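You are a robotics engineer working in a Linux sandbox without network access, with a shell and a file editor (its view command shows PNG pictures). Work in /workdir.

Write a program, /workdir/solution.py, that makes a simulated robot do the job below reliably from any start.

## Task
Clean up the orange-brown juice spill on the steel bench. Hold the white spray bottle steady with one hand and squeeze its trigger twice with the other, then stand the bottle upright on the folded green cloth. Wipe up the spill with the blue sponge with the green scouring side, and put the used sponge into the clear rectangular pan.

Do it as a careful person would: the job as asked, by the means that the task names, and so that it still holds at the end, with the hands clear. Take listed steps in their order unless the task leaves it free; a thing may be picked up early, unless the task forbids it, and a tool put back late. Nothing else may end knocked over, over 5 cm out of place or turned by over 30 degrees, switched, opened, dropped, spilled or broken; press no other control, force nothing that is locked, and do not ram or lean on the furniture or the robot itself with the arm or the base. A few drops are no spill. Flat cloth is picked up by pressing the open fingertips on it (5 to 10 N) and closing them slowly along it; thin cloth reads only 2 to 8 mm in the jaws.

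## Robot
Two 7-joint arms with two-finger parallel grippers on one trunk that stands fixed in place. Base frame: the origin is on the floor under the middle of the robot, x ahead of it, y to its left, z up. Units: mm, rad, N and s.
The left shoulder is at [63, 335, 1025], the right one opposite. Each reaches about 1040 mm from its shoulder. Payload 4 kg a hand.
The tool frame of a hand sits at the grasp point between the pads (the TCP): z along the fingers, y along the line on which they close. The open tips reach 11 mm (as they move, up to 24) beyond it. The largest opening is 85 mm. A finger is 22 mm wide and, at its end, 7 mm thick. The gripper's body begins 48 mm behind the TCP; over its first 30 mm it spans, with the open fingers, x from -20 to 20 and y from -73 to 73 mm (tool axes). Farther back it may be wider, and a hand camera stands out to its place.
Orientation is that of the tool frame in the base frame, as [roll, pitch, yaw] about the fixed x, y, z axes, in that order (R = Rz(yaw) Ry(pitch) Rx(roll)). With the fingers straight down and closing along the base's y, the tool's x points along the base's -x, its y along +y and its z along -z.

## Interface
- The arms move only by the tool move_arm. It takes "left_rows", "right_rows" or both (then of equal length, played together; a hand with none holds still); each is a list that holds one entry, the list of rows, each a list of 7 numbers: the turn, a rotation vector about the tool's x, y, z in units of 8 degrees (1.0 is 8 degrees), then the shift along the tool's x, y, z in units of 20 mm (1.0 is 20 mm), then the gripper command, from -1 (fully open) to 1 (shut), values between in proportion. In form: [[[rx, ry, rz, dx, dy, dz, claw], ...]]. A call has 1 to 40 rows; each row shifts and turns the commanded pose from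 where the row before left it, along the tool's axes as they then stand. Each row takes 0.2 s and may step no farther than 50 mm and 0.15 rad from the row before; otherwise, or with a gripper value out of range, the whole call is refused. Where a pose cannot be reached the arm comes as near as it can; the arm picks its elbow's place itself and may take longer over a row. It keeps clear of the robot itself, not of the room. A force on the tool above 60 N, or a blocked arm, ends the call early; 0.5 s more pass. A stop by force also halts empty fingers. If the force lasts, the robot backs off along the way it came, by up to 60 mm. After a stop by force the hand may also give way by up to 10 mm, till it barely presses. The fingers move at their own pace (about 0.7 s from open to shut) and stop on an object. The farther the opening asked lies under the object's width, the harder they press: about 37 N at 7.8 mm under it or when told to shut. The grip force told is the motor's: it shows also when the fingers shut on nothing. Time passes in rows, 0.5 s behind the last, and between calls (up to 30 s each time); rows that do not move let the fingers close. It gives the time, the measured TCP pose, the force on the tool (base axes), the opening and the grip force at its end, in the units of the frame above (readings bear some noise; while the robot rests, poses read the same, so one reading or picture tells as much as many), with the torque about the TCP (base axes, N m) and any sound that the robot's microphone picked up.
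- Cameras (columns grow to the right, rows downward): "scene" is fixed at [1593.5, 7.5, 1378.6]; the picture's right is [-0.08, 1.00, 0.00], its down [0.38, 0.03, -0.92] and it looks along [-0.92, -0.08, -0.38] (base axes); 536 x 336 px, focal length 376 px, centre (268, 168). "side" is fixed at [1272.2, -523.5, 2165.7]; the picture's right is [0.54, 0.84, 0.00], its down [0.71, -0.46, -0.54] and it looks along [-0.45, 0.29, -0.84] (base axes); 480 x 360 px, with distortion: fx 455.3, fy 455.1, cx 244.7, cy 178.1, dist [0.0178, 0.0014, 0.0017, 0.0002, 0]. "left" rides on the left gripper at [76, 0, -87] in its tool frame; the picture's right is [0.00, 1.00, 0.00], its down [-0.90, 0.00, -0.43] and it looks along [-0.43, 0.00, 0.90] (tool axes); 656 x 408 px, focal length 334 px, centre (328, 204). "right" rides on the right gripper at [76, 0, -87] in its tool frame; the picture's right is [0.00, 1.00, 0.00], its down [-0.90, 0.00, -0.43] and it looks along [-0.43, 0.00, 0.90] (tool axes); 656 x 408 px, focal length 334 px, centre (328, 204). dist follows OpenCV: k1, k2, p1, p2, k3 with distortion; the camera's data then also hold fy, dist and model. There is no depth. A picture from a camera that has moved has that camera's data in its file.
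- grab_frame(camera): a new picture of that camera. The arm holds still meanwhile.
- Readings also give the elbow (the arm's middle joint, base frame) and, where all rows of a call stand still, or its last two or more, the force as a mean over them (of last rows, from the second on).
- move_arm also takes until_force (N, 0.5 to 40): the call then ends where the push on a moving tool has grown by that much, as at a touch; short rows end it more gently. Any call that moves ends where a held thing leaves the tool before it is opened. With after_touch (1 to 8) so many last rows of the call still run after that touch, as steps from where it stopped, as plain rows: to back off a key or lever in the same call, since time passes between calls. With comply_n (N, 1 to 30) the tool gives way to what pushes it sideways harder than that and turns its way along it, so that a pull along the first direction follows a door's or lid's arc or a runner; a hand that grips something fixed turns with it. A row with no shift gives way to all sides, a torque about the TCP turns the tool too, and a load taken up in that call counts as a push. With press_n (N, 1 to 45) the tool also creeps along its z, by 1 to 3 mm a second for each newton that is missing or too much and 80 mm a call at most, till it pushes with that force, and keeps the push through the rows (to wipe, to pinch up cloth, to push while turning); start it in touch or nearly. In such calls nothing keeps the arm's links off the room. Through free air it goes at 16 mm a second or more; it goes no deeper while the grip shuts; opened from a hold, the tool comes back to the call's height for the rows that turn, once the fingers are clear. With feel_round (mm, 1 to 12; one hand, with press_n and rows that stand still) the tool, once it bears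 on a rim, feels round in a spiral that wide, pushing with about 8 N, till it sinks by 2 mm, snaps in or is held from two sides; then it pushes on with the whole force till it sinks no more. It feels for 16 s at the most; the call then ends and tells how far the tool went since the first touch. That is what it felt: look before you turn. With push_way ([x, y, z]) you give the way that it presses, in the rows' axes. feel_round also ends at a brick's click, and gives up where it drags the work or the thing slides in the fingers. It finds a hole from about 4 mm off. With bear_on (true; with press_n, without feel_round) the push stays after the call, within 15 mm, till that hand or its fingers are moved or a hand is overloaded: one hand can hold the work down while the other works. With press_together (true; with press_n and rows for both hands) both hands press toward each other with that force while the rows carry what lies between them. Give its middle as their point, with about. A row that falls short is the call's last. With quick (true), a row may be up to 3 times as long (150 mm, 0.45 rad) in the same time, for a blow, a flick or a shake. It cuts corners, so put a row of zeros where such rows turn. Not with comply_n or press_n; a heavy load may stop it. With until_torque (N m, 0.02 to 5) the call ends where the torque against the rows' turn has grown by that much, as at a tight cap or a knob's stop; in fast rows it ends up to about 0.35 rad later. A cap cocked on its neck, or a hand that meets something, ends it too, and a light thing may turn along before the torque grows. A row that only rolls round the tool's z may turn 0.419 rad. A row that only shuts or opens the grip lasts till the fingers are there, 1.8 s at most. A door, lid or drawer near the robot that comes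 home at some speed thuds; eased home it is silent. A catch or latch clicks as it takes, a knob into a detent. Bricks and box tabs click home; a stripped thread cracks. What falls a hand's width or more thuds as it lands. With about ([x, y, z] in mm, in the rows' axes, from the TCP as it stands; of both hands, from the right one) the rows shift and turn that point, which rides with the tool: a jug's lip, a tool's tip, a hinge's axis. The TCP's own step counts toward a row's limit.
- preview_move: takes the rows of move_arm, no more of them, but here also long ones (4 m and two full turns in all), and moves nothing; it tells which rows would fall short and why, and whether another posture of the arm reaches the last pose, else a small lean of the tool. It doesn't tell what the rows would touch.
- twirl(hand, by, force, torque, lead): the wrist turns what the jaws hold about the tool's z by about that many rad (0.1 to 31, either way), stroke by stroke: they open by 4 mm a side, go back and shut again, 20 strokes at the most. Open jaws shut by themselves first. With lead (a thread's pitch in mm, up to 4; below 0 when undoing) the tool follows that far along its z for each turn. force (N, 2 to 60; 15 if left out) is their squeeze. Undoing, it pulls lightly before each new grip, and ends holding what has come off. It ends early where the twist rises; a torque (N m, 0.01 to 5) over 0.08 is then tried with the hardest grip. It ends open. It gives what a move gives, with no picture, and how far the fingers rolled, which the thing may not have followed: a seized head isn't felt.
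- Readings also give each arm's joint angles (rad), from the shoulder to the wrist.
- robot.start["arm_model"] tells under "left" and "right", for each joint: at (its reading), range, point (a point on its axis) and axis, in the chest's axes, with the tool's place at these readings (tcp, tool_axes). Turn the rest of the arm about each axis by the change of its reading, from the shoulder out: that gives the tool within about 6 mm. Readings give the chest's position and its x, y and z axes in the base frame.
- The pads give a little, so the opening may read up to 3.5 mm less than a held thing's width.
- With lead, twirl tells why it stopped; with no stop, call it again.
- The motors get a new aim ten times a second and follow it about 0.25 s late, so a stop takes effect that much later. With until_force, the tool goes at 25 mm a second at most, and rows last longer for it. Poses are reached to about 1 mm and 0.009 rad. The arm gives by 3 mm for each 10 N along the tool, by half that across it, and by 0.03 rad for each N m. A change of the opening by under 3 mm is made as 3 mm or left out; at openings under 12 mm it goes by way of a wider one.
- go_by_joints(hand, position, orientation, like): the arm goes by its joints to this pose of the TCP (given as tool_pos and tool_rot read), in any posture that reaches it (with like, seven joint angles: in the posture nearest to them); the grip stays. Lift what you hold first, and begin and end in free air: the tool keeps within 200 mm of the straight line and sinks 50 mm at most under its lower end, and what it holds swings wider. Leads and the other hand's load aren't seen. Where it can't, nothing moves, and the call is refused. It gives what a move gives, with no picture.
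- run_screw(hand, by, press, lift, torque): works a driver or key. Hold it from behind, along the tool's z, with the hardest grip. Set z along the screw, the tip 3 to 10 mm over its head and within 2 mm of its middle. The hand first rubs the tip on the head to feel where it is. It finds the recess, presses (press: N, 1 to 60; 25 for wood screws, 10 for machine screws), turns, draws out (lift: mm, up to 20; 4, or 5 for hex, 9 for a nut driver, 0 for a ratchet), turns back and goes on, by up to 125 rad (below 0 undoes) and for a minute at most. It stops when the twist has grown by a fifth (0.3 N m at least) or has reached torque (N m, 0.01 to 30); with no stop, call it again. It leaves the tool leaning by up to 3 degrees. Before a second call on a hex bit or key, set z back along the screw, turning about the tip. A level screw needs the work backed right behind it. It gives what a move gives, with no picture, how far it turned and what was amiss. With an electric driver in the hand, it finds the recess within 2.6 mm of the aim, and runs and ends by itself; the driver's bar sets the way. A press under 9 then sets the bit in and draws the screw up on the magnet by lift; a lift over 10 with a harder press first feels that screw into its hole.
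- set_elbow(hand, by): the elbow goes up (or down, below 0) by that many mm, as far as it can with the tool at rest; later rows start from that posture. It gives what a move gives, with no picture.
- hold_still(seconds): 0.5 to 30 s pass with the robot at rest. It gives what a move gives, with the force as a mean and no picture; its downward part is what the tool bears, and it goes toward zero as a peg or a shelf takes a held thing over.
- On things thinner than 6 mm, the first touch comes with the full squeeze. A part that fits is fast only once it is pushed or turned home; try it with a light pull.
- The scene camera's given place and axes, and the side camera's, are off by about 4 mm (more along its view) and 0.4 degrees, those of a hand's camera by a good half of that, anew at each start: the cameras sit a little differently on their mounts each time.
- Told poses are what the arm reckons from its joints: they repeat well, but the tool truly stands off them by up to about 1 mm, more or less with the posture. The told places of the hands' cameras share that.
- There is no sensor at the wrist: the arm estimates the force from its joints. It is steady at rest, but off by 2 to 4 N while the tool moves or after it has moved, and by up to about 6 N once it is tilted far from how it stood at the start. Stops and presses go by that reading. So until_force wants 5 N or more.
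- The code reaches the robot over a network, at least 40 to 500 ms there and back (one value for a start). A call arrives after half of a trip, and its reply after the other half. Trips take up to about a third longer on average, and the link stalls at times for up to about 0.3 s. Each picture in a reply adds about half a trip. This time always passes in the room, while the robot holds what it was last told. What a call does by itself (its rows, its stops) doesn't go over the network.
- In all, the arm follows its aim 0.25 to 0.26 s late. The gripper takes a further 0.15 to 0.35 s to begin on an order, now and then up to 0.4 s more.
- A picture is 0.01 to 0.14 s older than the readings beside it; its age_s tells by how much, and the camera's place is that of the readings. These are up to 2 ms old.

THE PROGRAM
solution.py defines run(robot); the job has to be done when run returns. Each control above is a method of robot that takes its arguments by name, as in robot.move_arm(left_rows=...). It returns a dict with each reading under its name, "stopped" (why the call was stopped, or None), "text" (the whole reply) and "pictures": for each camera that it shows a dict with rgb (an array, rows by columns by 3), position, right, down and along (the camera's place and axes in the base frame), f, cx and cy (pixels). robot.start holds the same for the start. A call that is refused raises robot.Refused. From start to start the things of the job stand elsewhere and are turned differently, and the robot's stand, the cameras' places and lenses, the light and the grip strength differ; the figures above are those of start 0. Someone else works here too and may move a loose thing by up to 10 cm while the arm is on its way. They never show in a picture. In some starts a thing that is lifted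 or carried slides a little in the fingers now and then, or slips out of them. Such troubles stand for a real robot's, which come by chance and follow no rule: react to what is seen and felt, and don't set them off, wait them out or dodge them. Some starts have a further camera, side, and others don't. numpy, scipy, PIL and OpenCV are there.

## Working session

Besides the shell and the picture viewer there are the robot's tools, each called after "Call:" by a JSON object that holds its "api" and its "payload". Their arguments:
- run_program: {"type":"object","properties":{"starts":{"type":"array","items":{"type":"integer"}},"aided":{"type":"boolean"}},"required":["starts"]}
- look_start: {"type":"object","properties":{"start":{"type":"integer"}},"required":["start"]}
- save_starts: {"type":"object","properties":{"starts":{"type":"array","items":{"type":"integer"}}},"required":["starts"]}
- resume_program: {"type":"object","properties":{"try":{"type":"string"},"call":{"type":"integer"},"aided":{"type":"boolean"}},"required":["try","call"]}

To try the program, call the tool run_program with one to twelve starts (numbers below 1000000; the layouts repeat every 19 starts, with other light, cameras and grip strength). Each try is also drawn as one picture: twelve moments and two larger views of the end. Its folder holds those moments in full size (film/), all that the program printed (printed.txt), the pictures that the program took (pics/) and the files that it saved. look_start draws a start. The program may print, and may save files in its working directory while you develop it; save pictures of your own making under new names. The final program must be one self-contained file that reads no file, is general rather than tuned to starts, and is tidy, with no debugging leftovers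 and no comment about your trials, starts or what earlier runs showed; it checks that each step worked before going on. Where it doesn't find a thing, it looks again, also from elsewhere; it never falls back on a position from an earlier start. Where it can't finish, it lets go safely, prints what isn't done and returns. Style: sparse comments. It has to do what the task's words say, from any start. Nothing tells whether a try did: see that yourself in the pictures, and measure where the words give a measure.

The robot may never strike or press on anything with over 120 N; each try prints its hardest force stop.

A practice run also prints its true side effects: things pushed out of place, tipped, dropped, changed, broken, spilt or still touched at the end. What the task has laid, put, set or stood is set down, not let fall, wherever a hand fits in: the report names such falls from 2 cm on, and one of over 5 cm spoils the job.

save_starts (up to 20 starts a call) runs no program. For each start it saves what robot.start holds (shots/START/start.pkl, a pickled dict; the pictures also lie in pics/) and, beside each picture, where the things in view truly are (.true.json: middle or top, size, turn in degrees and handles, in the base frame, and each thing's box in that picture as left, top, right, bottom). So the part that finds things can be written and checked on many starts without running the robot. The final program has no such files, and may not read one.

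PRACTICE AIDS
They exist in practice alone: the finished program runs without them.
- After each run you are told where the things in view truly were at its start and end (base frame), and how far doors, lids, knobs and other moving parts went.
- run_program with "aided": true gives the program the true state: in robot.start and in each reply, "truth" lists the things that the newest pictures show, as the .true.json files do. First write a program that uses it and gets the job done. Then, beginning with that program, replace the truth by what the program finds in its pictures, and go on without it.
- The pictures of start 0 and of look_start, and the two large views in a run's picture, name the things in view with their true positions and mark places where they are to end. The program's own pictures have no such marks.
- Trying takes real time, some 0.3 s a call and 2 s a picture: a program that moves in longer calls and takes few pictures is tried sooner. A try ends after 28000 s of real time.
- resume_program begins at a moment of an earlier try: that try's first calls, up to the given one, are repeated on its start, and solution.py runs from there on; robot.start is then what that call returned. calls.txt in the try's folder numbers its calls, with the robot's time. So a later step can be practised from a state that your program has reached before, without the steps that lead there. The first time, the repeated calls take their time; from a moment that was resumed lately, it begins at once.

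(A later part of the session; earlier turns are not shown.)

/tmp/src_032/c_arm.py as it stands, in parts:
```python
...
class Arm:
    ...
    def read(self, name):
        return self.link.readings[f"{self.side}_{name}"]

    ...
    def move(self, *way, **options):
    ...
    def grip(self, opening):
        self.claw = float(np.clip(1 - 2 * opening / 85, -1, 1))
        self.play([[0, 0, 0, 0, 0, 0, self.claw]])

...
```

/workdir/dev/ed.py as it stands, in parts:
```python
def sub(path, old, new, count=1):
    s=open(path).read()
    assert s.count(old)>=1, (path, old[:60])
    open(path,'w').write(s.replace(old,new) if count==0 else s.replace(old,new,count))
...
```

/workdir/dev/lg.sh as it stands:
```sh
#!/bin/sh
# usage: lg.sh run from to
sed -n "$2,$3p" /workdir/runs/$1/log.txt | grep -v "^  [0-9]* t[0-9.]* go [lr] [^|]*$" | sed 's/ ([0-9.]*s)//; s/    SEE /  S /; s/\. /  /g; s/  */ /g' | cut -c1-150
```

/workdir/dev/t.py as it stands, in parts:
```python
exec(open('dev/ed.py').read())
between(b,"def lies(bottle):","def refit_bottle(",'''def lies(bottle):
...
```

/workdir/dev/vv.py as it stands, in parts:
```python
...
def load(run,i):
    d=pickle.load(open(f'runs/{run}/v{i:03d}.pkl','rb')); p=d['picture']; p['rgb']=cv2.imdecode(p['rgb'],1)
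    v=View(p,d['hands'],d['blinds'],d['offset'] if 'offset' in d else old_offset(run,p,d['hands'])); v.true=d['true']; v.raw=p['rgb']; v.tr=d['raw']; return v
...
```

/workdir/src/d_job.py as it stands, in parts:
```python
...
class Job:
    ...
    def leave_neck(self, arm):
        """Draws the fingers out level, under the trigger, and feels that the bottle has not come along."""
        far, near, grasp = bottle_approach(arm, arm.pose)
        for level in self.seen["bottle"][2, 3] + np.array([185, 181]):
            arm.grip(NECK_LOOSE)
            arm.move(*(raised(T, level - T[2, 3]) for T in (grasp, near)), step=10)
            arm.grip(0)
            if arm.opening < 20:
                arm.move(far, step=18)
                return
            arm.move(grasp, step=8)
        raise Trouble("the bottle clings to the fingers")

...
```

```bash
cd /workdir && grep -n "PRINT\|^>" runs/043_start5/log.txt | head -40; dev/lg.sh 043_start5 1 75
```

```text
2:> survey
14:> plan_spraying
16:> plan_turning
20:> take left bottle
32:> shift_to left
34:> set_down left
36:> let_go left
43:PRINT Trouble: the bottle is not where it was.
44:> free_hands
45:> survey
56:> plan_spraying
59:> take left bottle
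74:> spray
89:> squeeze
92:> squeeze
100:> stand_bottle
108:> set_down left
110:> let_go left
119:> plan_wiping
121:> plan_fetching
124:> take left sponge
135:> shift_to left
137:> set_down left
139:> let_go left
145:> plan_wiping
148:> take right sponge
159:> wipe
161:> set_down right
170:> stow_sponge
175:> set_down right
177:> let_go right
185:PRINT The job is done.
offsets [-0.7 1.1 -1.1] [ 0.7 -0.4 2.1]
> survey
 1 t6.9 mo30 l [ 650 280 1201] F[-1 2 0] w85.3 g0.1 
 2 t8.4 mo1 l [ 650 280 1200] F[0 1 0] w0.0 g31.5 
 4 t18.3 mo1 r [ 650 -280 1200] F[-1 0 1] w0.0 g31.6 
 7 t21.8 mo11 l [ 470 380 1201] F[ 0 1 -2] w0.0 g31.5 
 8 t25.2 mo12 r [ 469 -379 1200] F[-2 1 1] w0.0 g31.2 
 S find_standing_bottle bottle v[0, 1, 2, 3] q0.51 at [733.5 434.5 800 ] 128 err 0.7 0.0
 S find_cloth cloth v[0, 1, 2, 3] q0.68 at [686 639 800.] 80 err 1.0 -0.5
 S find_pan pan v[0, 1, 2, 3] q0.42 at [ 687 -481 800.] 36 err 2.2 0.0
 S find_sponge sponge v[0, 1, 2, 3] q0.79 at [654 169 800.] 123 err 0.0 0.7
 S spill (array([ 739.4, -123.4]), array([74., 86.]))
> plan_spraying
 plan cost None
> plan_turning
 plan cost 4.8
> take left bottle
 13 t37.6 mo1 l [ 470 379 1201] F[ 0 2 -2] w48.3 g0.1 
 S refind_bottle bottle v[4, 5] q0.48 at [733.5 434.5 800 ] 129 err 0.7 1.5
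 S refit_bottle bottle v[0, 1, 2, 3, 4, 5] q0.49 at [733.5 434.5 800 ] 128 err 0.7 0.0
 18 t50.6 mo9 l [653 372 996] F[-1 2 2] w48.3 g0.0 
 S refind_bottle bottle v[6, 7] q0.50 at [733.5 434.5 800 ] 134 err 0.7 6.5
 S refit_bottle bottle v[0, 1, 2, 3, 4, 5, 6, 7] q0.49 at [733.5 434.5 800 ] 128 err 0.7 0.0
 21 t53.1 mo7 l [731 432 990] F[1 0 1] w48.3 g0.1 
 22 t54.8 mo1 l [731 432 990] F[ 2 -1 1] w30.3 g38.5 
 23 t56.7 mo7 l [ 731 432 1040] F[ 1 2 -7] w30.3 g38.8 | bottle [731 436 985] y-52 t0 lev1330 
> shift_to left
 24 t64.3 mo34 l [ 757 438 1038] F[ 0 2 -9] w30.3 g39.0 | bottle [761 439 982] y-120 t0 lev1476 
> set_down left
 25 t68.0 mo15 l [758 438 991] F[-2 2 -4] w30.3 g38.8 | bottle [762 438 935] y-120 t0 lev1503 row 15 (left hand): TOUCH
> let_go left
 26 t69.6 mo1 l [758 438 991] F[-1 4 -2] w44.5 g0.1 
 27 t72.3 mo11 l [671 488 986] F[ 0 1 -1] w44.5 g0.0 
 28 t73.7 mo1 l [671 488 985] F[ 1 2 -1] w0.0 g30.6 
 29 t75.8 mo8 l [ 637 507 1120] F[ 0 2 -1] w0.0 g30.4 
 S refind_bottle bottle v[8, 9] q0.24 at [762 436.5 800 ] 60 err 0.8 0.2
 S find_fallen_bottle bottle v[8, 9] q0.09 LYING centre [1121 295.6 825.5] true [762.0, 438.0, 935.0] axis 87 up [-1.0, -0.02]
PRINT Trouble: the bottle is not where it was.
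> free_hands
> survey
 34 t95.5 mo15 r [ 650 -280 1200] F[ 0 -1 1] w0.0 g30.8 
 37 t98.8 mo12 l [ 470 380 1200] F[ 1 1 -2] w0.0 g30.2 
 38 t102.0 mo12 r [ 470 -381 1200] F[-1 0 2] w0.0 g31.6 
 S find_standing_bottle bottle v[10, 11, 12, 13] q0.42 at [760 436 800.] 60 err 1.4 0.5
 S find_standing_bottle bottle v[10, 11, 12, 13] q0.06 at [ 730 -490 820.] -76 err 927.2 -136.5
 S find_cloth cloth v[10, 11, 12, 13] q0.85 at [686 639 800.] 80 err 1.0 -0.5
 S find_pan pan v[10, 11, 12, 13] q0.41 at [ 687 -481 800.] 36 err 2.2 0.0
 S find_sponge sponge v[10, 11, 12, 13] q0.79 at [654 169 800.] 123 err 0.0 0.7
> plan_spraying
 plan cost 2.9
> take left bottle
 42 t110.9 mo1 l [ 470 380 1200] F[ 0 2 -1] w85.3 g0.0 
 S refind_bottle bottle v[14, 15] q0.49 at [760 435 800.] 60 err 2.1 0.5
 S refit_bottle bottle v[10, 11, 12, 13, 14, 15] q0.44 at [760.5 436 800 ] 60 err 1.0 0.0
 50 t130.1 mo9 l [706 342 924] F[1 0 2] w85.3 g0.0 
 S refind_bottle bottle v[16, 17] q0.45 at [760 435 800.] 58 err 2.1 -2.5
 S refit_bottle bottle v[10, 11, 12, 13, 14, 15, 16, 17] q0.44 at [760 436 800.] 60 err 1.4 0.5
 53 t133.4 mo7 l [753 425 900] F[0 1 1] w85.3 g0.1 
 54 t135.3 mo1 l [754 425 901] F[2 0 2] w56.1 g38.6 
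 55 t137.3 mo7 l [753 426 950] F[ 1 1 -6] w56.1 g38.1 | bottle [761 440 984] y-119 t0 lev1589 
> spray
 56 t146.2 mo40 l [677 369 954] F[ 1 1 -7] w56.1 g38.4 | bottle [692 364 988] y161 t1 lev1187 
```

```bash
cd /workdir && for s in 100 4; do echo == $s; grep -n "PRINT" runs/043_start$s/log.txt; done
```

```text
== 100
44:PRINT Trouble: the bottle is not where it was.
77:PRINT Trouble: the bottle is not in the hand.
216:PRINT The job is done.
== 4
36:PRINT Trouble: the bottle is not in the hand.
79:PRINT Taking it again: the bottle is not in the hand.
239:PRINT The job is done.
```

```bash
cd /workdir && cat > /tmp/sv.py <<'E'
import sys,pickle,cv2,numpy as np
run=sys.argv[1]; ims=[]
for i in sys.argv[2:]:
    d=pickle.load(open(f'runs/{run}/v{int(i):03d}.pkl','rb'))
    ims.append(cv2.imdecode(d['picture']['rgb'],1)[:,:,::-1])
rows=[np.hstack(ims[i:i+2]) if len(ims[i:i+2])==2 else np.hstack([ims[i],ims[i]*0]) for i in range(0,len(ims),2)]
cv2.imwrite('dev/m1.png',np.vstack(rows))
E
python3 /tmp/sv.py 043_start5 6 7 8 9; dev/lg.sh 043_start100 74 125
```

```text
 55 t142.6 mo40 l [712 379 955] F[ 4 -1 -7] w56.1 g32.6 | bottle [726 374 989] y160 t1 lev1268 
 56 t146.6 mo40 l [705 360 957] F[4 1 1] w48.9 g0.8 | bottle [716 350 935] y131 t0 lev1408 row 18 (left hand): the held thing left the tool
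 57 t148.0 ho r [ 470 -380 1200] F[-2 2 -1] w0.0 g26.4 
PRINT Trouble: the bottle is not in the hand.
> free_hands
 58 t150.1 mo1 l [705 360 957] F[ 2 -1 1] w85.2 g0.0 
 59 t152.7 mo10 l [ 641 447 1051] F[ 3 -1 -1] w85.2 g0.1 
> survey
 64 t167.3 mo1 l [ 650 279 1200] F[3 0 1] w0.0 g25.8 
 65 t171.8 mo15 r [ 650 -281 1200] F[ 0 2 -2] w0.0 g26.3 
 68 t175.2 mo12 l [ 470 381 1199] F[ 3 -1 0] w0.0 g25.8 
 69 t179.3 mo12 r [ 470 -380 1201] F[-3 2 -1] w0.0 g26.6 
 S find_standing_bottle bottle v[18, 19, 20, 21] q0.44 at [716.5 352 800 ] -48 err 1.7 1.5
 S find_standing_bottle bottle v[18, 19, 20, 21] q0.11 at [ 736 -489 820.] -76 err 840.4 -27.0
 S find_cloth cloth v[18, 19, 20, 21] q0.86 at [688 640 800.] 81 err 1.4 1.0
 S find_pan pan v[18, 19, 20, 21] q0.41 at [ 685 -482 800.] 36 err 2.0 0.0
 S find_sponge sponge v[18, 19, 20, 21] q0.79 at [656 169 800.] 123 err 2.0 0.7
> plan_spraying
 plan cost 1.2
> take left bottle
 73 t187.9 mo1 l [ 470 381 1199] F[ 3 -2 0] w85.2 g0.1 
 S refind_bottle bottle v[22, 23] q0.47 at [717.5 352 800 ] -49 err 2.6 0.5
 S refit_bottle bottle v[18, 19, 20, 21, 22, 23] q0.45 at [717 352.5 800 ] -49 err 2.4 0.5
 77 t197.0 mo10 l [646 434 923] F[ 2 -1 1] w85.2 g0.0 
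 S refind_bottle bottle v[24, 25] q0.50 at [717 350 800.] -43 err 2.3 6.0
 S refit_bottle bottle v[18, 19, 20, 21, 22, 23, 24, 25] q0.45 at [717.5 351.5 800 ] -49 err 2.5 0.5
 80 t199.6 mo7 l [710 361 901] F[1 0 0] w85.2 g0.1 
 81 t201.7 mo1 l [709 360 901] F[ 2 -3 -1] w56.1 g32.5 | bottle [718 351 935] y131 t1 
 82 t203.7 mo7 l [710 363 951] F[ 3 -2 -10] w56.1 g32.2 | bottle [719 354 984] y132 t1 lev1241 
> spray
 83 t211.9 mo37 l [638 255 968] F[ 1 0 -9] w56.1 g31.9 | bottle [647 224 983] y105 t45 lev1309 
 84 t213.7 mo1 r [ 471 -380 1200] F[-4 1 -1] w85.2 g0.0 
 !! refused go_by_joints was refused: it found no way there; nothing moved
 S refit_bottle bottle v[26] q0.75 LYING centre [645.8 223.9 982.7] true [647.0, 224.0, 983.0] axis -75 up [0.0, 0.71]
 92 t231.2 mo5 r [ 572 147 1023] F[-4 2 0] w85.2 g0.0 
 S refit_bottle bottle v[27] q0.75 LYING centre [645.8 223.8 983.2] true [647.0, 224.0, 983.0] axis -75 up [0.0, 0.71]
 94 t233.5 mo7 r [ 660 172 1024] F[-1 0 0] w85.2 g0.0 
> squeeze
 95 t238.5 mo12 r [ 657 175 1026] F[-5 4 1] w49.2 g31.4 | bottle [648 223 982] y105 t43 heard: click 
 96 t240.5 mo1 r [ 656 177 1027] F[-2 1 0] w75.9 g0.0 | bottle [646 225 984] y105 t43 
> squeeze
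```

View /workdir/dev/m1.png

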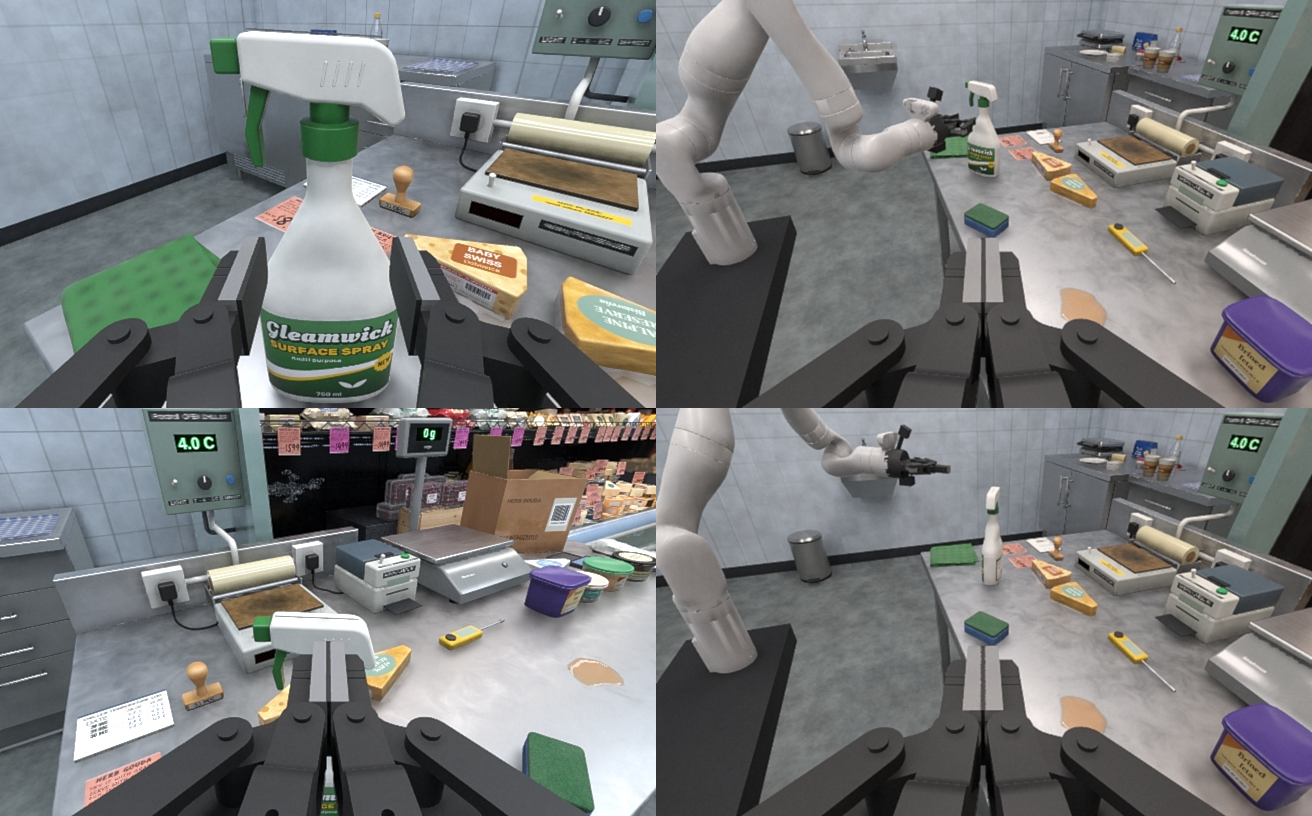

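```bash
cd /workdir && dev/lg.sh 043_start4 20 110
```

```text
> take left bottle
 13 t38.0 mo1 l [ 469 380 1200] F[ 2 -4 1] w47.7 g0.0 
 S refind_bottle bottle v[4, 5] q0.50 at [630.5 -24 800 ] 120 err 2.4 0.0
 S refit_bottle bottle v[0, 1, 2, 3, 4, 5] q0.48 at [630.5 -24 800 ] 122 err 2.4 1.5
 19 t52.6 mo9 l [543 -78 997] F[ 1 -1 2] w47.7 g0.0 
 S refind_bottle bottle v[6, 7] q0.47 at [630.5 -24 800 ] 121 err 2.4 0.5
 S refit_bottle bottle v[0, 1, 2, 3, 4, 5, 6, 7] q0.48 at [630.5 -24 800 ] 122 err 2.4 1.5
 22 t55.2 mo7 l [628 -26 990] F[ 1 -3 1] w47.7 g0.0 
 23 t57.1 mo1 l [627 -25 991] F[ 0 -2 1] w30.4 g30.9 
 24 t59.3 mo7 l [ 628 -26 1039] F[ 1 -1 -8] w29.4 g30.9 | bottle [625 -24 977] y-60 t4 lev1493 
> shift_to left
 25 t64.2 mo40 l [ 653 -19 1041] F[ 0 -2 1] w0.0 g20.8 | bottle [682 -19 936] y-103 t4 lev1283 row 22 (left hand): the held thing left the tool
 26 t65.6 ho r [ 470 -380 1200] F[ 0 1 -1] w0.0 g24.7 | bottle [682 -17 936] y-103 t4 
PRINT Trouble: the bottle is not in the hand.
> free_hands
 27 t67.2 mo1 l [ 653 -19 1041] F[ 1 -2 1] w85.1 g0.3 | bottle [675 -16 935] y-103 t1 
 28 t69.7 mo10 l [ 546 3 1119] F[ 1 -2 0] w85.1 g0.1 | bottle [673 -15 935] y-103 t0 
> survey
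 33 t83.5 mo1 l [ 650 280 1200] F[ 2 -1 1] w0.0 g21.9 
 34 t86.9 mo13 r [ 650 -280 1201] F[-1 -1 -1] w0.0 g25.1 
 38 t95.6 mo12 r [ 471 -381 1200] F[ 0 1 -1] w0.0 g25.2 
 S find_standing_bottle bottle v[8, 9, 10, 11] q0.11 at [ 750 -523.5 800 ] -75 err 512.9 -152.0
 S find_standing_bottle bottle v[8, 9, 10, 11] q0.09 at [671.5 -4.5 820 ] 81 err 12.0 4.0
 S find_fallen_bottle bottle v[8, 9, 10, 11] q-0.06 LYING centre [633.6 -70.8 845.4] true [673.0, -15.0, 935.0] axis -68 up [0.03, -0.0]
 S refind_bottle bottle v[8, 9, 10, 11] q0.09 at [670.5 -7.4 820 ] 79 err 9.3 2.0
 S find_fallen_bottle bottle v[8, 9, 10, 11] q-0.06 LYING centre [633.6 -70.8 845.4] true [673.0, -15.0, 935.0] axis -68 up [0.03, -0.0]
 S find_cloth cloth v[8, 9, 10, 11] q0.83 at [688 548 800.] 30 err 6.4 1.0
 S find_pan pan v[8, 9, 10, 11] q0.34 at [ 700 -558 800.] 14 err 2.8 -1.5
 S find_sponge sponge v[8, 9, 10, 11] q0.79 at [793 28 800.] 99 err 1.4 0.6
 41 t123.9 mo9 l [ 499 230 1250] F[0 0 0] w0.0 g22.0 
 42 t126.4 mo9 r [ 500 -229 1250] F[-2 -1 -2] w0.0 g25.0 
 S find_standing_bottle bottle v[8, 9, 10, 11, 12, 13] q0.46 at [673 -20 800.] 80 err 3.6 3.5
 S find_standing_bottle bottle v[8, 9, 10, 11, 12, 13] q0.03 at [669 -12 820.] 79 err 5.8 2.0
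> plan_spraying
 plan cost None
> plan_turning
 plan cost 1.8
> take right bottle
 47 t144.5 mo1 r [ 499 -230 1250] F[-2 0 -2] w85.1 g0.1 
 S refind_bottle bottle v[14, 15] q0.45 at [672.5 -21 800 ] 77 err 4.5 0.0
 S refit_bottle bottle v[8, 9, 10, 11, 12, 13, 14, 15] q0.46 at [673 -20.5 800 ] 79 err 4.1 2.0
 51 t153.9 mo10 r [ 652 -123 934] F[ 0 2 -2] w85.1 g0.2 
 S refind_bottle bottle v[16, 17] q0.53 at [673 -14.5 800 ] 86 err 2.0 9.0
 S refit_bottle bottle v[10, 11, 12, 13, 14, 15, 16, 17] q0.42 at [672.5 -20.5 800 ] 78 err 4.0 1.0
 54 t156.5 mo7 r [671 -34 896] F[ 1 1 -3] w85.1 g0.1 
 55 t158.6 mo1 r [670 -34 896] F[ 0 2 -3] w56.0 g31.0 
 56 t160.9 mo7 r [672 -35 946] F[ 0 1 -1] w48.3 g0.0 | bottle [674 -17 935] y-103 t0 lev1256 row 7 (right hand): the held thing left the tool
 57 t162.3 ho r [672 -35 946] F[-1 1 -1] w48.3 g0.1 
PRINT Taking it again: the bottle is not in the hand.
 58 t163.7 mo1 r [672 -35 946] F[-1 1 -1] w85.1 g0.1 
 59 t167.1 mo14 r [ 650 -162 1070] F[-1 2 -3] w85.1 g0.2 
 S refind_bottle bottle v[18, 19] q0.46 at [674.7 -22 800 ] 78 err 3.7 0.5
 S refit_bottle bottle v[18, 19] q-0.41 at [679.1 -8.3 851.3] 86 err 11.6 9.0
 62 t171.3 mo9 r [ 470 -380 1200] F[-2 3 -3] w85.1 g0.0 
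> plan_spraying
 plan cost None
> plan_turning
 plan cost 1.3
 63 t178.8 mo1 l [ 470 380 1200] F[ 1 -3 0] w0.0 g22.2 
> take right bottle
 64 t179.6 mo1 r [ 470 -380 1200] F[-1 2 -3] w85.1 g0.1 
 S refind_bottle bottle v[20, 21] q0.46 at [675.2 -23 800 ] 78 err 4.8 1.5
 S refit_bottle bottle v[18, 19, 20, 21] q0.46 at [675.2 -23 800 ] 78 err 4.8 1.5
 68 t185.8 mo10 r [ 654 -126 934] F[ 0 2 -2] w85.1 g0.1 
 S refind_bottle bottle v[22, 23] q0.51 at [674.7 -15.5 800 ] 87 err 3.1 10.0
 S refit_bottle bottle v[18, 19, 20, 21, 22, 23] q0.45 at [675.2 -22.5 800 ] 78 err 4.3 1.5
 71 t188.4 mo7 r [672 -37 896] F[ 0 1 -2] w85.1 g0.1 
 72 t190.3 mo1 r [672 -37 896] F[-2 2 -3] w56.0 g30.6 
 73 t192.3 mo7 r [674 -37 946] F[ 0 2 -13] w56.0 g30.8 | bottle [677 -17 985] y-103 t0 lev1270 
> shift_to right
 74 t196.5 mo18 r [671 96 946] F[ -1 1 -10] w56.0 g30.8 | bottle [685 110 985] y-137 t1 lev1307 
> set_down right
 75 t200.3 mo16 r [671 96 895] F[ 0 2 -5] w56.0 g30.7 | bottle [684 111 935] y-137 t0 lev1331 row 16 (right hand): TOUCH
> let_go right
 76 t202.3 mo1 r [671 96 896] F[-1 0 -2] w85.1 g0.2 
 77 t205.7 mo14 r [ 581 6 1071] F[-1 1 -2] w85.1 g0.0 
 S refind_bottle bottle v[24, 25] q0.51 at [680.4 107.9 800 ] 44 err 3.3 0.8
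 S refit_bottle bottle v[24, 25] q0.51 at [680.4 107.9 800 ] 44 err 3.3 0.8
 80 t209.4 mo13 r [ 470 -380 1200] F[ 1 1 -3] w85.1 g0.0 
```

```bash
cd /workdir && python3 - <<'E'
exec(open('dev/ed.py').read())
sub(d,"""            if arm.opening < 20:
                arm.move(far, step=18)
""","""            if arm.opening < 20:
                arm.grip(85)
                arm.move(far, step=18)
""")
E
sed -n 299,314p src/d_job.py; ./build.sh dev/spy.py; for s in 116 107 105; do echo == $s; grep -n "left the tool\|PRINT\|slid" runs/043_start$s/log.txt; done; grep -n "^> squeeze" -A2 runs/043_start{116,107,105}/log.txt | cut -c1-170
```

```text
    def leave_neck(self, arm):
        """Draws the fingers out level, under the trigger, and feels that the bottle has not come along."""
        far, near, grasp = bottle_approach(arm, arm.pose)
        for level in self.seen["bottle"][2, 3] + np.array([185, 181]):
            arm.grip(NECK_LOOSE)
            arm.move(*(raised(T, level - T[2, 3]) for T in (grasp, near)), step=10)
            arm.grip(0)
            if arm.opening < 20:
                arm.grip(85)
                arm.move(far, step=18)
                return
            arm.move(grasp, step=8)
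        raise Trouble("the bottle clings to the fingers")

    def take(self, arm, name, plan):
        """Goes in along the plan's first poses, grips and lifts; gives False if the thing has been moved or slips."""
== 116
167:PRINT The job is done.
== 107
149:PRINT The job is done.
== 105
140:PRINT The job is done.
runs/043_start116/log.txt:74:> squeeze
runs/043_start116/log.txt-75-  59 t177.3 mo12 r [ 713   89 1029] F[ 3  6 -1] w48.7 g38.0 heard: click 
runs/043_start116/log.txt-76-  60 t179.5 mo1 r [ 713   89 1030] F[ 6  2 -4] w76.7 g0.1 | bottle [711 139 985] y96 t43 
runs/043_start116/log.txt:77:> squeeze
runs/043_start116/log.txt-78-  61 t184.8 mo12 r [ 710   92 1031] F[ 2  7 -2] w47.6 g39.6 heard: click 
runs/043_start116/log.txt-79-  62 t187.2 mo1 r [ 710   93 1031] F[ 5  2 -2] w76.4 g0.0 | bottle [711 143 980] y97 t41 
--
runs/043_start107/log.txt:80:> squeeze
runs/043_start107/log.txt-81-  64 t182.5 mo12 r [ 710  137 1025] F[-4  5  1] w49.3 g37.1 | bottle [709 186 980] y97 t43 heard: click 
runs/043_start107/log.txt-82-  65 t184.3 mo1 r [ 710  137 1025] F[ 0  2 -1] w75.9 g0.0 | bottle [709 189 981] y97 t43 
runs/043_start107/log.txt:83:> squeeze
runs/043_start107/log.txt-84-  66 t188.6 mo12 r [ 708  141 1027] F[-5  4  0] w48.0 g38.6 | bottle [709 187 981] y97 t42 heard: click 
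runs/043_start107/log.txt-85-  67 t191.0 mo1 r [ 708  142 1027] F[-1  2 -1] w76.8 g0.0 | bottle [708 190 982] y97 t41 
--
runs/043_start105/log.txt:73:> squeeze
runs/043_start105/log.txt-74-  58 t134.9 mo12 r [ 709  127 1026] F[-10   4   3] w48.6 g34.6 heard: click 
runs/043_start105/log.txt-75-  59 t137.1 mo1 r [ 708  127 1027] F[-6  1  0] w76.6 g0.1 | bottle [696 176 984] y106 t43 
runs/043_start105/log.txt:76:> squeeze
runs/043_start105/log.txt-77-  60 t141.7 mo12 r [ 705  130 1028] F[-7  5  4] w47.2 g35.5 | bottle [698 175 984] y106 t42 heard: click 
runs/043_start105/log.txt-78-  61 t143.7 mo1 r [ 704  131 1029] F[-5  2  1] w76.3 g0.0 | bottle [696 177 985] y106 t41 
```

Call:
{"api": "run_program", "payload": {"starts": [5,6,12,29,24,30], "aided": true}}

```text
start 5: the program ran to its end; ended at 313 s after 147 calls; force stops 0; side effects: none; picture: runs/044_start5/film.png
truly, at the start (base frame, mm): spray bottle middle [732.0, 436.0, 935.0], turned -52.0 degrees; spray bottle trigger middle [709.0, 465.0, 1025.0], turned to -0.0 degrees (shut 0.0, open 20.0); folded cleaning cloth middle [687.0, 639.0, 810.0], turned 80.0 degrees; sponge middle [654.0, 169.0, 816.0]; returns pan middle [685.0, -480.0, 850.0], turned 36.0 degrees
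truly, at the end (base frame, mm): spray bottle middle [690.0, 639.0, 955.0], turned 150.0 degrees; spray bottle trigger middle [721.0, 621.0, 1045.0], turned to -0.0 degrees (shut 0.0, open 20.0); folded cleaning cloth middle [687.0, 639.0, 810.0], turned 80.0 degrees; sponge middle [689.0, -481.0, 820.0]; returns pan middle [685.0, -480.0, 850.0], turned 36.0 degrees; tub lid middle [925.0, -300.0, 885.0], turned -90.0 degrees
truly, parts that move: spray bottle trigger turns from 0 (shut) to 20 (open) degrees: -0 at the start, -0 to 20 on the way, -0 at the end; sealer switch turns from -22 (shut) to 22 (open) degrees: -22 at the start, -22 to -22 on the way, -22 at the end; thermometer button slides from 0 (shut) to 3 (open) mm: -0 at the start, -0 to -0 on the way, -0 at the end; printer switch turns from -22 (shut) to 22 (open) degrees: -22 at the start, -22 to -22 on the way, -22 at the end; print button slides from 0 (shut) to 3 (open) mm: -0 at the start, -0 to -0 on the way, -0 at the end; deli scale tare button slides from 0 (shut) to 2 (open) mm: -0 at the start, -0 to -0 on the way, -0 at the end
The job is done.

start 6: the program ran to its end; ended at 311 s after 130 calls; force stops 0; side effects: none; picture: runs/044_start6/film.png
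truly, at the start (base frame, mm): spray bottle middle [656.0, 220.0, 935.0], turned -30.0 degrees; spray bottle trigger middle [624.0, 238.0, 1025.0], turned to -0.0 degrees (shut 0.0, open 20.0); folded cleaning cloth middle [725.0, 437.0, 810.0], turned 101.0 degrees; sponge middle [720.0, -81.0, 816.0]; returns pan middle [743.0, -568.0, 850.0], turned -72.0 degrees
truly, at the end (base frame, mm): spray bottle middle [726.0, 436.0, 955.0], turned 136.0 degrees; spray bottle trigger middle [752.0, 410.0, 1045.0], turned to -0.0 degrees (shut 0.0, open 20.0); folded cleaning cloth middle [725.0, 437.0, 810.0], turned 101.0 degrees; sponge middle [744.0, -568.0, 820.0]; returns pan middle [743.0, -568.0, 850.0], turned -72.0 degrees; tub lid middle [925.0, -400.0, 885.0], turned -90.0 degrees; expired brined feta tub middle [925.0, -400.0, 843.0], turned -90.0 degrees; probe thermometer middle [935.0, -136.0, 809.0], turned -90.0 degrees; thermometer button middle [935.0, -57.0, 819.0], slid to -0.0 (shut 0.0, open 3.0)
truly, parts that move: spray bottle trigger turns from 0 (shut) to 20 (open) degrees: -0 at the start, -0 to 20 on the way, -0 at the end; sealer switch turns from -22 (shut) to 22 (open) degrees: -22 at the start, -22 to -22 on the way, -22 at the end; thermometer button slides from 0 (shut) to 3 (open) mm: -0 at the start, -0 to -0 on the way, -0 at the end; printer switch turns from -22 (shut) to 22 (open) degrees: -22 at the start, -22 to -22 on the way, -22 at the end; print button slides from 0 (shut) to 3 (open) mm: -0 at the start, -0 to -0 on the way, -0 at the end; deli scale tare button slides from 0 (shut) to 2 (open) mm: -0 at the start, -0 to -0 on the way, -0 at the end
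The job is done.

start 12: the program ran to its end; ended at 276 s after 129 calls; force stops 0; side effects: none; picture: runs/044_start12/film.png
truly, at the start (base frame, mm): spray bottle middle [727.0, 185.0, 935.0], turned -64.0 degrees; spray bottle trigger middle [711.0, 218.0, 1025.0], turned to -0.0 degrees (shut 0.0, open 20.0); folded cleaning cloth middle [739.0, 473.0, 810.0], turned -22.0 degrees; sponge middle [755.0, 51.0, 816.0]; returns pan middle [653.0, -509.0, 850.0], turned -107.0 degrees
truly, at the end (base frame, mm): spray bottle middle [742.0, 473.0, 955.0], turned 135.0 degrees; spray bottle trigger middle [768.0, 447.0, 1045.0], turned to -0.0 degrees (shut 0.0, open 20.0); folded cleaning cloth middle [739.0, 473.0, 810.0], turned -22.0 degrees; sponge middle [658.0, -507.0, 820.0]; returns pan middle [653.0, -509.0, 850.0], turned -107.0 degrees
truly, parts that move: spray bottle trigger turns from 0 (shut) to 20 (open) degrees: -0 at the start, -0 to 20 on the way, -0 at the end; thermometer button slides from 0 (shut) to 3 (open) mm: -0 at the start, -0 to -0 on the way, -0 at the end; sealer switch turns from -22 (shut) to 22 (open) degrees: -22 at the start, -22 to -22 on the way, -22 at the end; printer switch turns from -22 (shut) to 22 (open) degrees: -22 at the start, -22 to -22 on the way, -22 at the end; print button slides from 0 (shut) to 3 (open) mm: -0 at the start, -0 to -0 on the way, -0 at the end; deli scale tare button slides from 0 (shut) to 2 (open) mm: -0 at the start, -0 to -0 on the way, -0 at the end
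The job is done.

start 29: the program ran to its end; ended at 268 s after 116 calls; force stops 0; side effects: none; picture: runs/044_start29/film.png
truly, at the start (base frame, mm): spray bottle middle [905.0, -2.0, 935.0], turned -113.0 degrees; spray bottle trigger middle [919.0, 32.0, 1025.0], turned to -0.0 degrees (shut 0.0, open 20.0); folded cleaning cloth middle [735.0, 324.0, 810.0], turned -89.0 degrees; sponge middle [709.0, 83.0, 816.0]; returns pan middle [731.0, -378.0, 850.0], turned 118.0 degrees
truly, at the end (base frame, mm): spray bottle middle [737.0, 322.0, 955.0], turned 134.0 degrees; spray bottle trigger middle [762.0, 296.0, 1045.0], turned to -0.0 degrees (shut 0.0, open 20.0); folded cleaning cloth middle [735.0, 324.0, 810.0], turned -89.0 degrees; sponge middle [735.0, -379.0, 820.0]; returns pan middle [731.0, -378.0, 850.0], turned 118.0 degrees
truly, parts that move: spray bottle trigger turns from 0 (shut) to 20 (open) degrees: -0 at the start, -0 to 20 on the way, -0 at the end; thermometer button slides from 0 (shut) to 3 (open) mm: -0 at the start, -0 to -0 on the way, -0 at the end; print button slides from 0 (shut) to 3 (open) mm: -0 at the start, -0 to -0 on the way, -0 at the end; printer switch turns from -22 (shut) to 22 (open) degrees: -22 at the start, -22 to -22 on the way, -22 at the end; deli scale tare button slides from 0 (shut) to 2 (open) mm: -0 at the start, -0 to -0 on the way, -0 at the end; printer lid turns from 0 (shut) to 80 (open) degrees: -0 at the start, -0 to -0 on the way, -0 at the end; sealer switch turns from -22 (shut) to 22 (open) degrees: -22 at the start, -22 to -22 on the way, -22 at the end
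The job is done.

start 24: the program ran to its end; ended at 268 s after 84 calls; force stops 0; side effects: date stamp tipped; spray cleaner tipped; date stamp was pushed out of place; spray cleaner was dropped, not set down; sponge was laid on the spill, not wiped over it; picture: runs/044_start24/film.png
truly, at the start (base frame, mm): spray bottle middle [732.0, 436.0, 935.0], turned -52.0 degrees; spray bottle trigger middle [709.0, 465.0, 1025.0], turned to -0.0 degrees (shut 0.0, open 20.0); folded cleaning cloth middle [687.0, 639.0, 810.0], turned 80.0 degrees; sponge middle [654.0, 169.0, 816.0]; returns pan middle [685.0, -480.0, 850.0], turned 36.0 degrees
truly, at the end (base frame, mm): spray bottle middle [917.0, 547.0, 830.0], turned -39.0 degrees; spray bottle trigger middle [945.0, 641.0, 828.0], turned to -0.0 degrees (shut 0.0, open 20.0); folded cleaning cloth middle [687.0, 639.0, 810.0], turned 80.0 degrees; sponge middle [654.0, 169.0, 816.0]; returns pan middle [685.0, -480.0, 850.0], turned 36.0 degrees
truly, parts that move: spray bottle trigger turns from 0 (shut) to 20 (open) degrees: -0 at the start, -0 to -0 on the way, -0 at the end; sealer switch turns from -22 (shut) to 22 (open) degrees: -22 at the start, -22 to -22 on the way, -22 at the end
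Trouble: the bottle is not in the hand.
Trouble: the fallen bottle is out of reach.
Trouble: the fallen bottle is out of reach.
Trouble: the fallen bottle is out of reach.
Trouble: the fallen bottle is out of reach.
Trouble: the fallen bottle is out of reach.
Trouble: the fallen bottle is out of reach.
Not done: squeezing the trigger twice; standing the bottle on the cloth; wiping up the spill; putting the sponge into the pan.

start 30: the program ran to its end; ended at 404 s after 155 calls; force stops 0; side effects: none; picture: runs/044_start30/film.png
truly, at the start (base frame, mm): spray bottle middle [624.0, 105.0, 935.0], turned 123.0 degrees; spray bottle trigger middle [644.0, 74.0, 1025.0], turned to -0.0 degrees (shut 0.0, open 20.0); folded cleaning cloth middle [667.0, 572.0, 810.0], turned -161.0 degrees; sponge middle [770.0, 5.0, 816.0]; returns pan middle [720.0, -409.0, 850.0], turned 91.0 degrees
truly, at the end (base frame, mm): spray bottle middle [672.0, 568.0, 955.0], turned 135.0 degrees; spray bottle trigger middle [697.0, 542.0, 1045.0], turned to -0.0 degrees (shut 0.0, open 20.0); folded cleaning cloth middle [667.0, 572.0, 810.0], turned -161.0 degrees; sponge middle [724.0, -410.0, 820.0]; returns pan middle [720.0, -409.0, 850.0], turned 91.0 degrees; thermometer button middle [885.0, -7.0, 819.0], slid to -0.0 (shut 0.0, open 3.0); probe thermometer middle [885.0, -86.0, 809.0], turned -90.0 degrees
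truly, parts that move: spray bottle trigger turns from 0 (shut) to 20 (open) degrees: -0 at the start, -0 to 20 on the way, -0 at the end; thermometer button slides from 0 (shut) to 3 (open) mm: -0 at the start, -0 to -0 on the way, -0 at the end; sealer switch turns from -22 (shut) to 22 (open) degrees: -22 at the start, -22 to -22 on the way, -22 at the end; print button slides from 0 (shut) to 3 (open) mm: -0 at the start, -0 to -0 on the way, -0 at the end; printer switch turns from -22 (shut) to 22 (open) degrees: -22 at the start, -22 to -22 on the way, -22 at the end; printer lid turns from 0 (shut) to 80 (open) degrees: -0 at the start, -0 to -0 on the way, -0 at the end; deli scale tare button slides from 0 (shut) to 2 (open) mm: -0 at the start, -0 to -0 on the way, -0 at the end
Trouble: the bottle has slid in the hand.
The job is done.
```

```bash
cd /workdir; dev/lg.sh 044_start24 14 85
```

```text
 S spill (array([ 738 , -124.3]), array([74., 86.]))
> plan_spraying
 plan cost None
> plan_turning
 plan cost 4.6
> take left bottle
 14 t39.1 mo1 l [ 470 379 1200] F[-2 2 1] w48.4 g0.1 
 S refind_bottle bottle v[4, 5] q0.41 at [731.5 432.5 800 ] 130 err 2.7 2.5
 S refit_bottle bottle v[0, 1, 2, 3, 4, 5] q0.43 at [731.5 433 800 ] 130 err 2.3 1.5
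 19 t53.2 mo9 l [653 368 998] F[2 2 1] w48.4 g0.2 
 S refind_bottle bottle v[6, 7] q0.43 at [730.5 431.5 800 ] 130 err 4.1 2.0
 S refit_bottle bottle v[0, 1, 2, 3, 4, 5, 6, 7] q0.43 at [731.5 432.5 800 ] 130 err 2.7 1.5
 22 t57.4 mo7 l [729 429 990] F[1 0 1] w48.4 g0.0 
 23 t59.1 mo1 l [729 430 990] F[-1 2 2] w30.4 g41.2 
 24 t61.1 mo7 l [ 729 430 1039] F[ 2 1 -7] w30.4 g40.9 | bottle [733 435 983] y-53 t1 lev1330 
> shift_to left
 lying {'name': 'spray bottle', 'centre': [900.0, 495.0, 864.0], 'size': [111.0, 58.0, 270.0], 'yaw': -74.0, 'tilt': 74, 'foot_top_z': [793.0, 935.0]}
 25 t62.5 mo36 l [ 732 430 1041] F[1 1 2] w19.6 g0.2 | bottle [900 495 864] y-74 t74 lev1314 row 5 (left hand): the held thing left the tool
 26 t63.9 ho r [ 470 -380 1200] F[ 0 0 -1] w0.0 g34.1 | bottle [917 547 830] y-39 t91 
PRINT Trouble: the bottle is not in the hand.
> free_hands
 27 t65.6 mo1 l [ 732 430 1041] F[0 0 1] w85.2 g0.0 
 28 t68.2 mo10 l [ 639 372 1119] F[1 2 1] w85.2 g0.0 
> survey
 33 t81.1 mo1 l [ 650 280 1200] F[-1 2 0] w0.0 g33.7 
 34 t84.8 mo15 r [ 650 -280 1200] F[0 1 2] w0.0 g33.6 
 37 t88.6 mo12 l [ 470 381 1201] F[-1 0 1] w0.0 g33.5 
 38 t92.1 mo12 r [ 470 -381 1201] F[0 3 0] w0.0 g33.9 
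 S find_standing_bottle bottle v[8, 9, 10, 11] q-0.06 at [566.5 210.5 800 ] -55 err 520.2 -15.5
 S find_standing_bottle bottle v[8, 9, 10, 11] q0.08 at [ 731 -486.5 820 ] -74 err 992.2 -34.5
 S find_fallen_bottle bottle v[8, 9, 10, 11] q0.10 LYING centre [950.9 458 850.2] true [917.0, 547.0, 830.0] axis -170 up [-0.77, -0.01]
 S refind_bottle bottle v[8, 9, 10, 11] q-0.01 at [853.5 495.9 851.4] 60 err 171.8 99.3
 S find_fallen_bottle bottle v[8, 9, 10, 11] q0.10 LYING centre [950.9 458 850.2] true [917.0, 547.0, 830.0] axis -170 up [-0.77, -0.01]
 S find_cloth cloth v[8, 9, 10, 11] q0.82 at [685 638 800.] 80 err 2.2 -0.5
 S find_pan pan v[8, 9, 10, 11] q0.39 at [ 687 -479 800.] 36 err 2.2 0.0
 S find_sponge sponge v[8, 9, 10, 11] q0.76 at [653 170 800.] 123 err 1.4 0.7
 41 t117.9 mo9 l [ 500 230 1250] F[0 2 0] w0.0 g33.9 
 42 t120.5 mo9 r [ 500 -229 1250] F[0 1 3] w0.0 g33.6 
 S find_standing_bottle bottle v[8, 9, 10, 11, 12, 13] q0.01 at [544 236.5 800 ] -50 err 528.4 -10.5
 S find_standing_bottle bottle v[8, 9, 10, 11, 12, 13] q-0.16 at [547.5 167.5 820 ] -56 err 558.4 -17.0
 S find_fallen_bottle bottle v[8, 9, 10, 11, 12, 13] q0.38 LYING centre [918.2 547.6 828.4] true [917.0, 547.0, 830.0] axis 51 up [1.0, -0.01]
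> right_bottle
> plan_righting
 plan cost None
PRINT Trouble: the fallen bottle is out of reach.
> free_hands
> survey
 45 t136.8 mo5 l [ 650 280 1200] F[0 1 1] w0.0 g33.8 
 S find_standing_bottle bottle v[14, 15, 16, 17] q0.10 at [ 760 -486 800.] -64 err 983.6 -24.5
 S find_standing_bottle bottle v[14, 15, 16, 17] q0.10 at [ 730 -486 820.] -75 err 992.0 -36.0
 S find_fallen_bottle bottle v[14, 15, 16, 17] q0.11 LYING centre [903 559 858.5] true [917.0, 547.0, 830.0] axis 58 up [0.97, 0.2]
 S refind_bottle bottle v[14, 15, 16, 17] q0.40 LYING centre [915.1 545 832.9] true [917.0, 547.0, 830.0] axis 51 up [1.0, -0.03]
 S find_cloth cloth v[14, 15, 16, 17] q0.84 at [685 638 800.] 80 err 2.2 -0.5
 S find_pan pan v[14, 15, 16, 17] q0.38 at [ 687 -479 800.] 38 err 2.2 1.5
 S find_sponge sponge v[14, 15, 16, 17] q0.77 at [653 170 800.] 123 err 1.4 0.7
> right_bottle
> plan_righting
 plan cost None
PRINT Trouble: the fallen bottle is out of reach.
> free_hands
> survey
```

View /workdir/runs/044_start24/film.png

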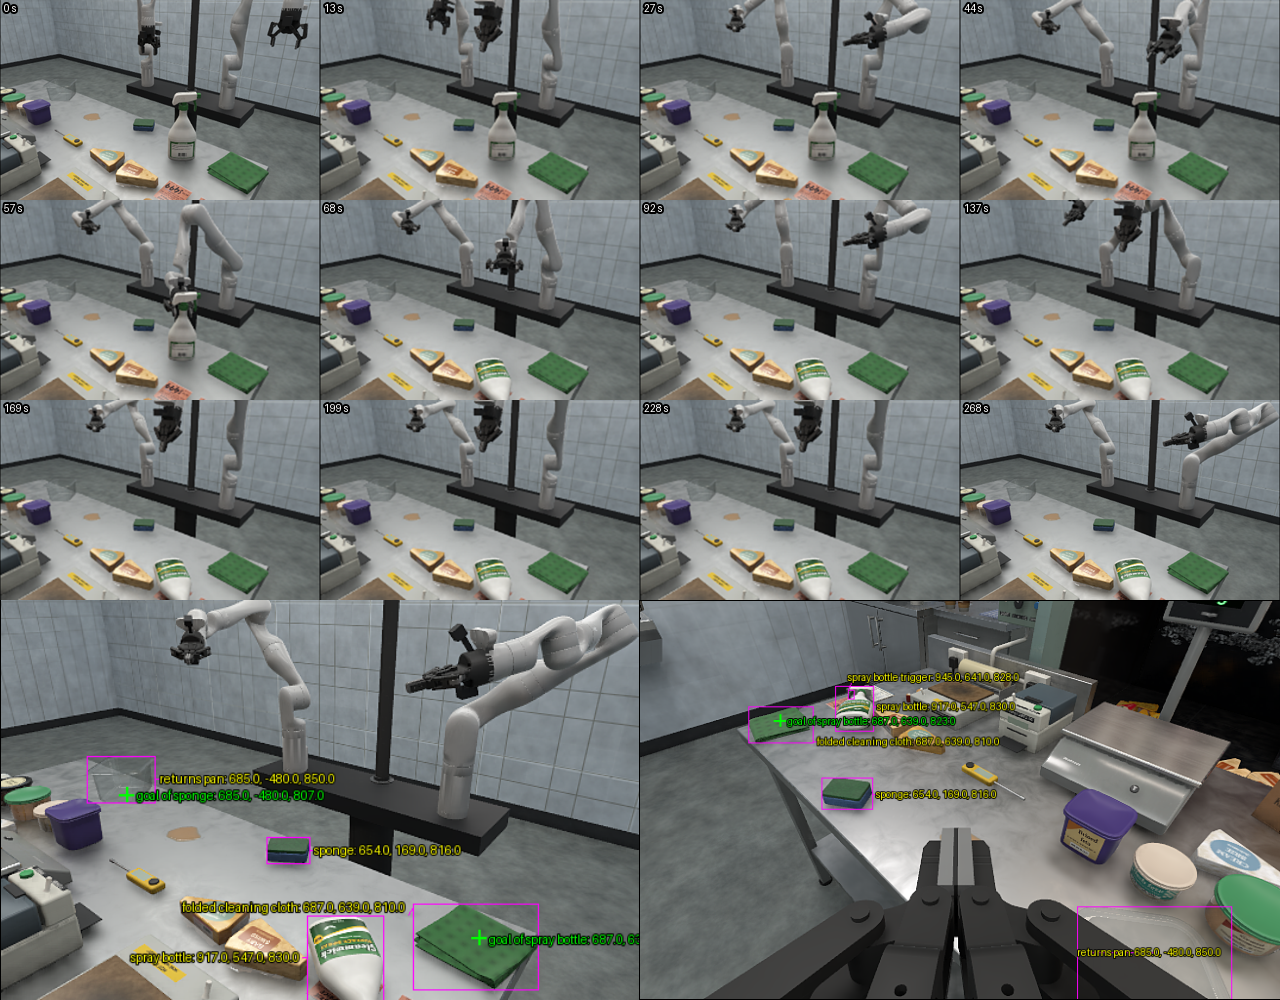

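```bash
cd /workdir && sed -n 17,27p runs/044_start24/calls.txt | cut -c1-200; ls dev; cat dev/x7.py; grep -n "def hand_balls" -A22 src/a_geom.py src/b_vision.py | cut -c1-170; grep -n "BOTTLE\|^def bottle\|PROFILE" src/b_vision.py | head -20
```

```text
17 49.1 s grab_frame
18 49.4 s grab_frame
19 53.2 s move_arm
20 53.3 s grab_frame
21 53.8 s grab_frame
22 57.4 s move_arm
23 59.1 s move_arm
24 61.1 s move_arm
25 62.5 s move_arm
26 63.9 s hold_still
27 65.6 s move_arm
base.py
cal.pkl
cal.py
dbg.py
drop.py
drop2.py
e1.py
e2.py
e3.py
e4.py
ed.py
ends.py
ev.py
evall.py
evb.pkl
evb.py
evl.py
evm.py
evs.py
exp1.py
exp2.py
fake.py
kin.py
kin2.py
layouts.py
lg.sh
lying100.pkl
m1.png
m2.png
m3.png
mont.py
mover.py
moves.py
pr.sh
rect.py
scan.py
show.py
showb.py
showpan.py
slips.py
spills.pkl
spy.py
summary.py
t.py
t1.py
t2.py
t3.py
t4.py
t5.py
t6.py
t7.py
tile.py
tmp.py
vt.py
vv.py
wid.py
x1.py
x2.py
x3.py
x4.py
x5.py
x6.py
x7.py

import types
np.set_printoptions(precision=1, suppress=True, linewidth=200)
def run(robot):
    link = Link.__new__(Link); link.robot = robot; link.readings = dict(robot.start)
    arm = Arm.__new__(Arm); arm.link, arm.side, arm.claw = link, 'left', 1.0
    arm.chain = types.SimpleNamespace(strain=lambda T: 0)
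    _call = link.call
    def call(name, **k):
        r = _call(name, **k); o = ''
        for t in r.get('truth') or []:
            if t['name'] == 'spray bottle': o = f"bottle {t['centre']} y{t['yaw']} t{t['tilt']}"
        print(r['t'], arm.pose[:3, 3], np.array(arm.read('contact_force')), arm.opening, o, (r['stopped'] or '')[:60]); return r
    link.call = call
    job = Job.__new__(Job); job.link = link; job.seen = {}
    arm.held, arm.hold = 'bottle', np.linalg.inv(arm.pose) @ standing(758, 172, 197)
    job.let_go(arm)
src/b_vision.py:54:def hand_balls(opening):
src/b_vision.py-55-    """Balls (x, y, z, radius) in the tool frame that cover the hand, its camera and the wrist."""
src/b_vision.py-56-    finger = [(0, opening / 2 + 4, 8, 10), (0, opening / 2 + 7, -12, 13), (0, opening / 2 + 15, -34, 18),
src/b_vision.py-57-              (0, opening / 5 + 36, -58, 19), (0, 49, -80, 20), (58, 25, -170, 24)]
src/b_vision.py-58-    middle = [(0, 0, -75, 30), (76, 0, -87, 24), (48, 0, -100, 16), (0, 0, -105, 42), (0, 0, -135, 42)]
src/b_vision.py-59-    wrist = [(0, 0, z, 47) for z in (-170, -215, -260, -310)]
src/b_vision.py-60-    return np.array(finger + [(x, -y, z, r) for x, y, z, r in finger] + middle + wrist, float)
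src/b_vision.py-61-
src/b_vision.py-62-
src/b_vision.py-63-# Edges of an open finger's pad in the tool frame, with y counted from the pad's face.
src/b_vision.py-64-PAD_EDGES = [((11, 1.3, -24), (11, 1.3, 6)), ((11, 6.5, -24), (11, 6.5, 6)), ((11, 2, -26.5), (11, 6, -26.5)),
src/b_vision.py-65-             ((11, 2, 7.3), (11, 6, 7.3)), ((-11, 0, -22), (-11, 0, 5)), ((-6, 0, 10.8), (6, 0, 10.8))]
src/b_vision.py-66-
src/b_vision.py-67-
src/b_vision.py-68-def hand_outline(opening):
src/b_vision.py-69-    """Points on the outer edges of the fingers and the palm, in the tool frame."""
src/b_vision.py-70-    half = opening / 2
src/b_vision.py-71-    edges = [[(11, half + 7, 21), (11, half + 9, -14), (10, half + 32, -28), (10, 68, -78)],
src/b_vision.py-72-             [(20, half + 8, -24), (20, 38, -75), (28, 28, -92), (38, 0, -92), (38, 0, -140)]]
src/b_vision.py-73-    points = np.vstack([np.linspace(a, b, 5) for edge in edges for a, b in zip(edge, edge[1:])])
src/b_vision.py-74-    return np.vstack([points * (x, y, 1) for x in (1, -1) for y in (1, -1)])
src/b_vision.py-75-
src/b_vision.py-76-
15:def bottle_mesh():
49:BOTTLE_FACES, BOTTLE_COLOURS = bottle_mesh()
50:BOTTLE_MIDDLES = BOTTLE_FACES.mean(1)
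51:BOTTLE_NORMALS = np.cross(BOTTLE_FACES[:, 2] - BOTTLE_FACES[:, 0], BOTTLE_FACES[:, 3] - BOTTLE_FACES[:, 1])
90:BOTTLE_BALLS = np.array([(x, 0, z, 33) for x in (-26, 0, 26) for z in (24, 60, 96)]
366:            uv = v.project(apply(near, BOTTLE_MIDDLES))
389:            rays = BOTTLE_MIDDLES - apply(np.linalg.inv(pose), crop.view.origin)
390:            facing = np.flatnonzero((rays * BOTTLE_NORMALS).sum(1) < 0)
392:            corners = (crop.view.project(apply(pose, BOTTLE_FACES[order])) - crop.low) * crop.zoom
394:            for quad, colour in zip((np.clip(corners, -2000, 2000) * 16).astype(np.int32), BOTTLE_COLOURS[order]):
434:    low = apply(bottle, BOTTLE_MIDDLES)[:, 2].min() - BENCH
```

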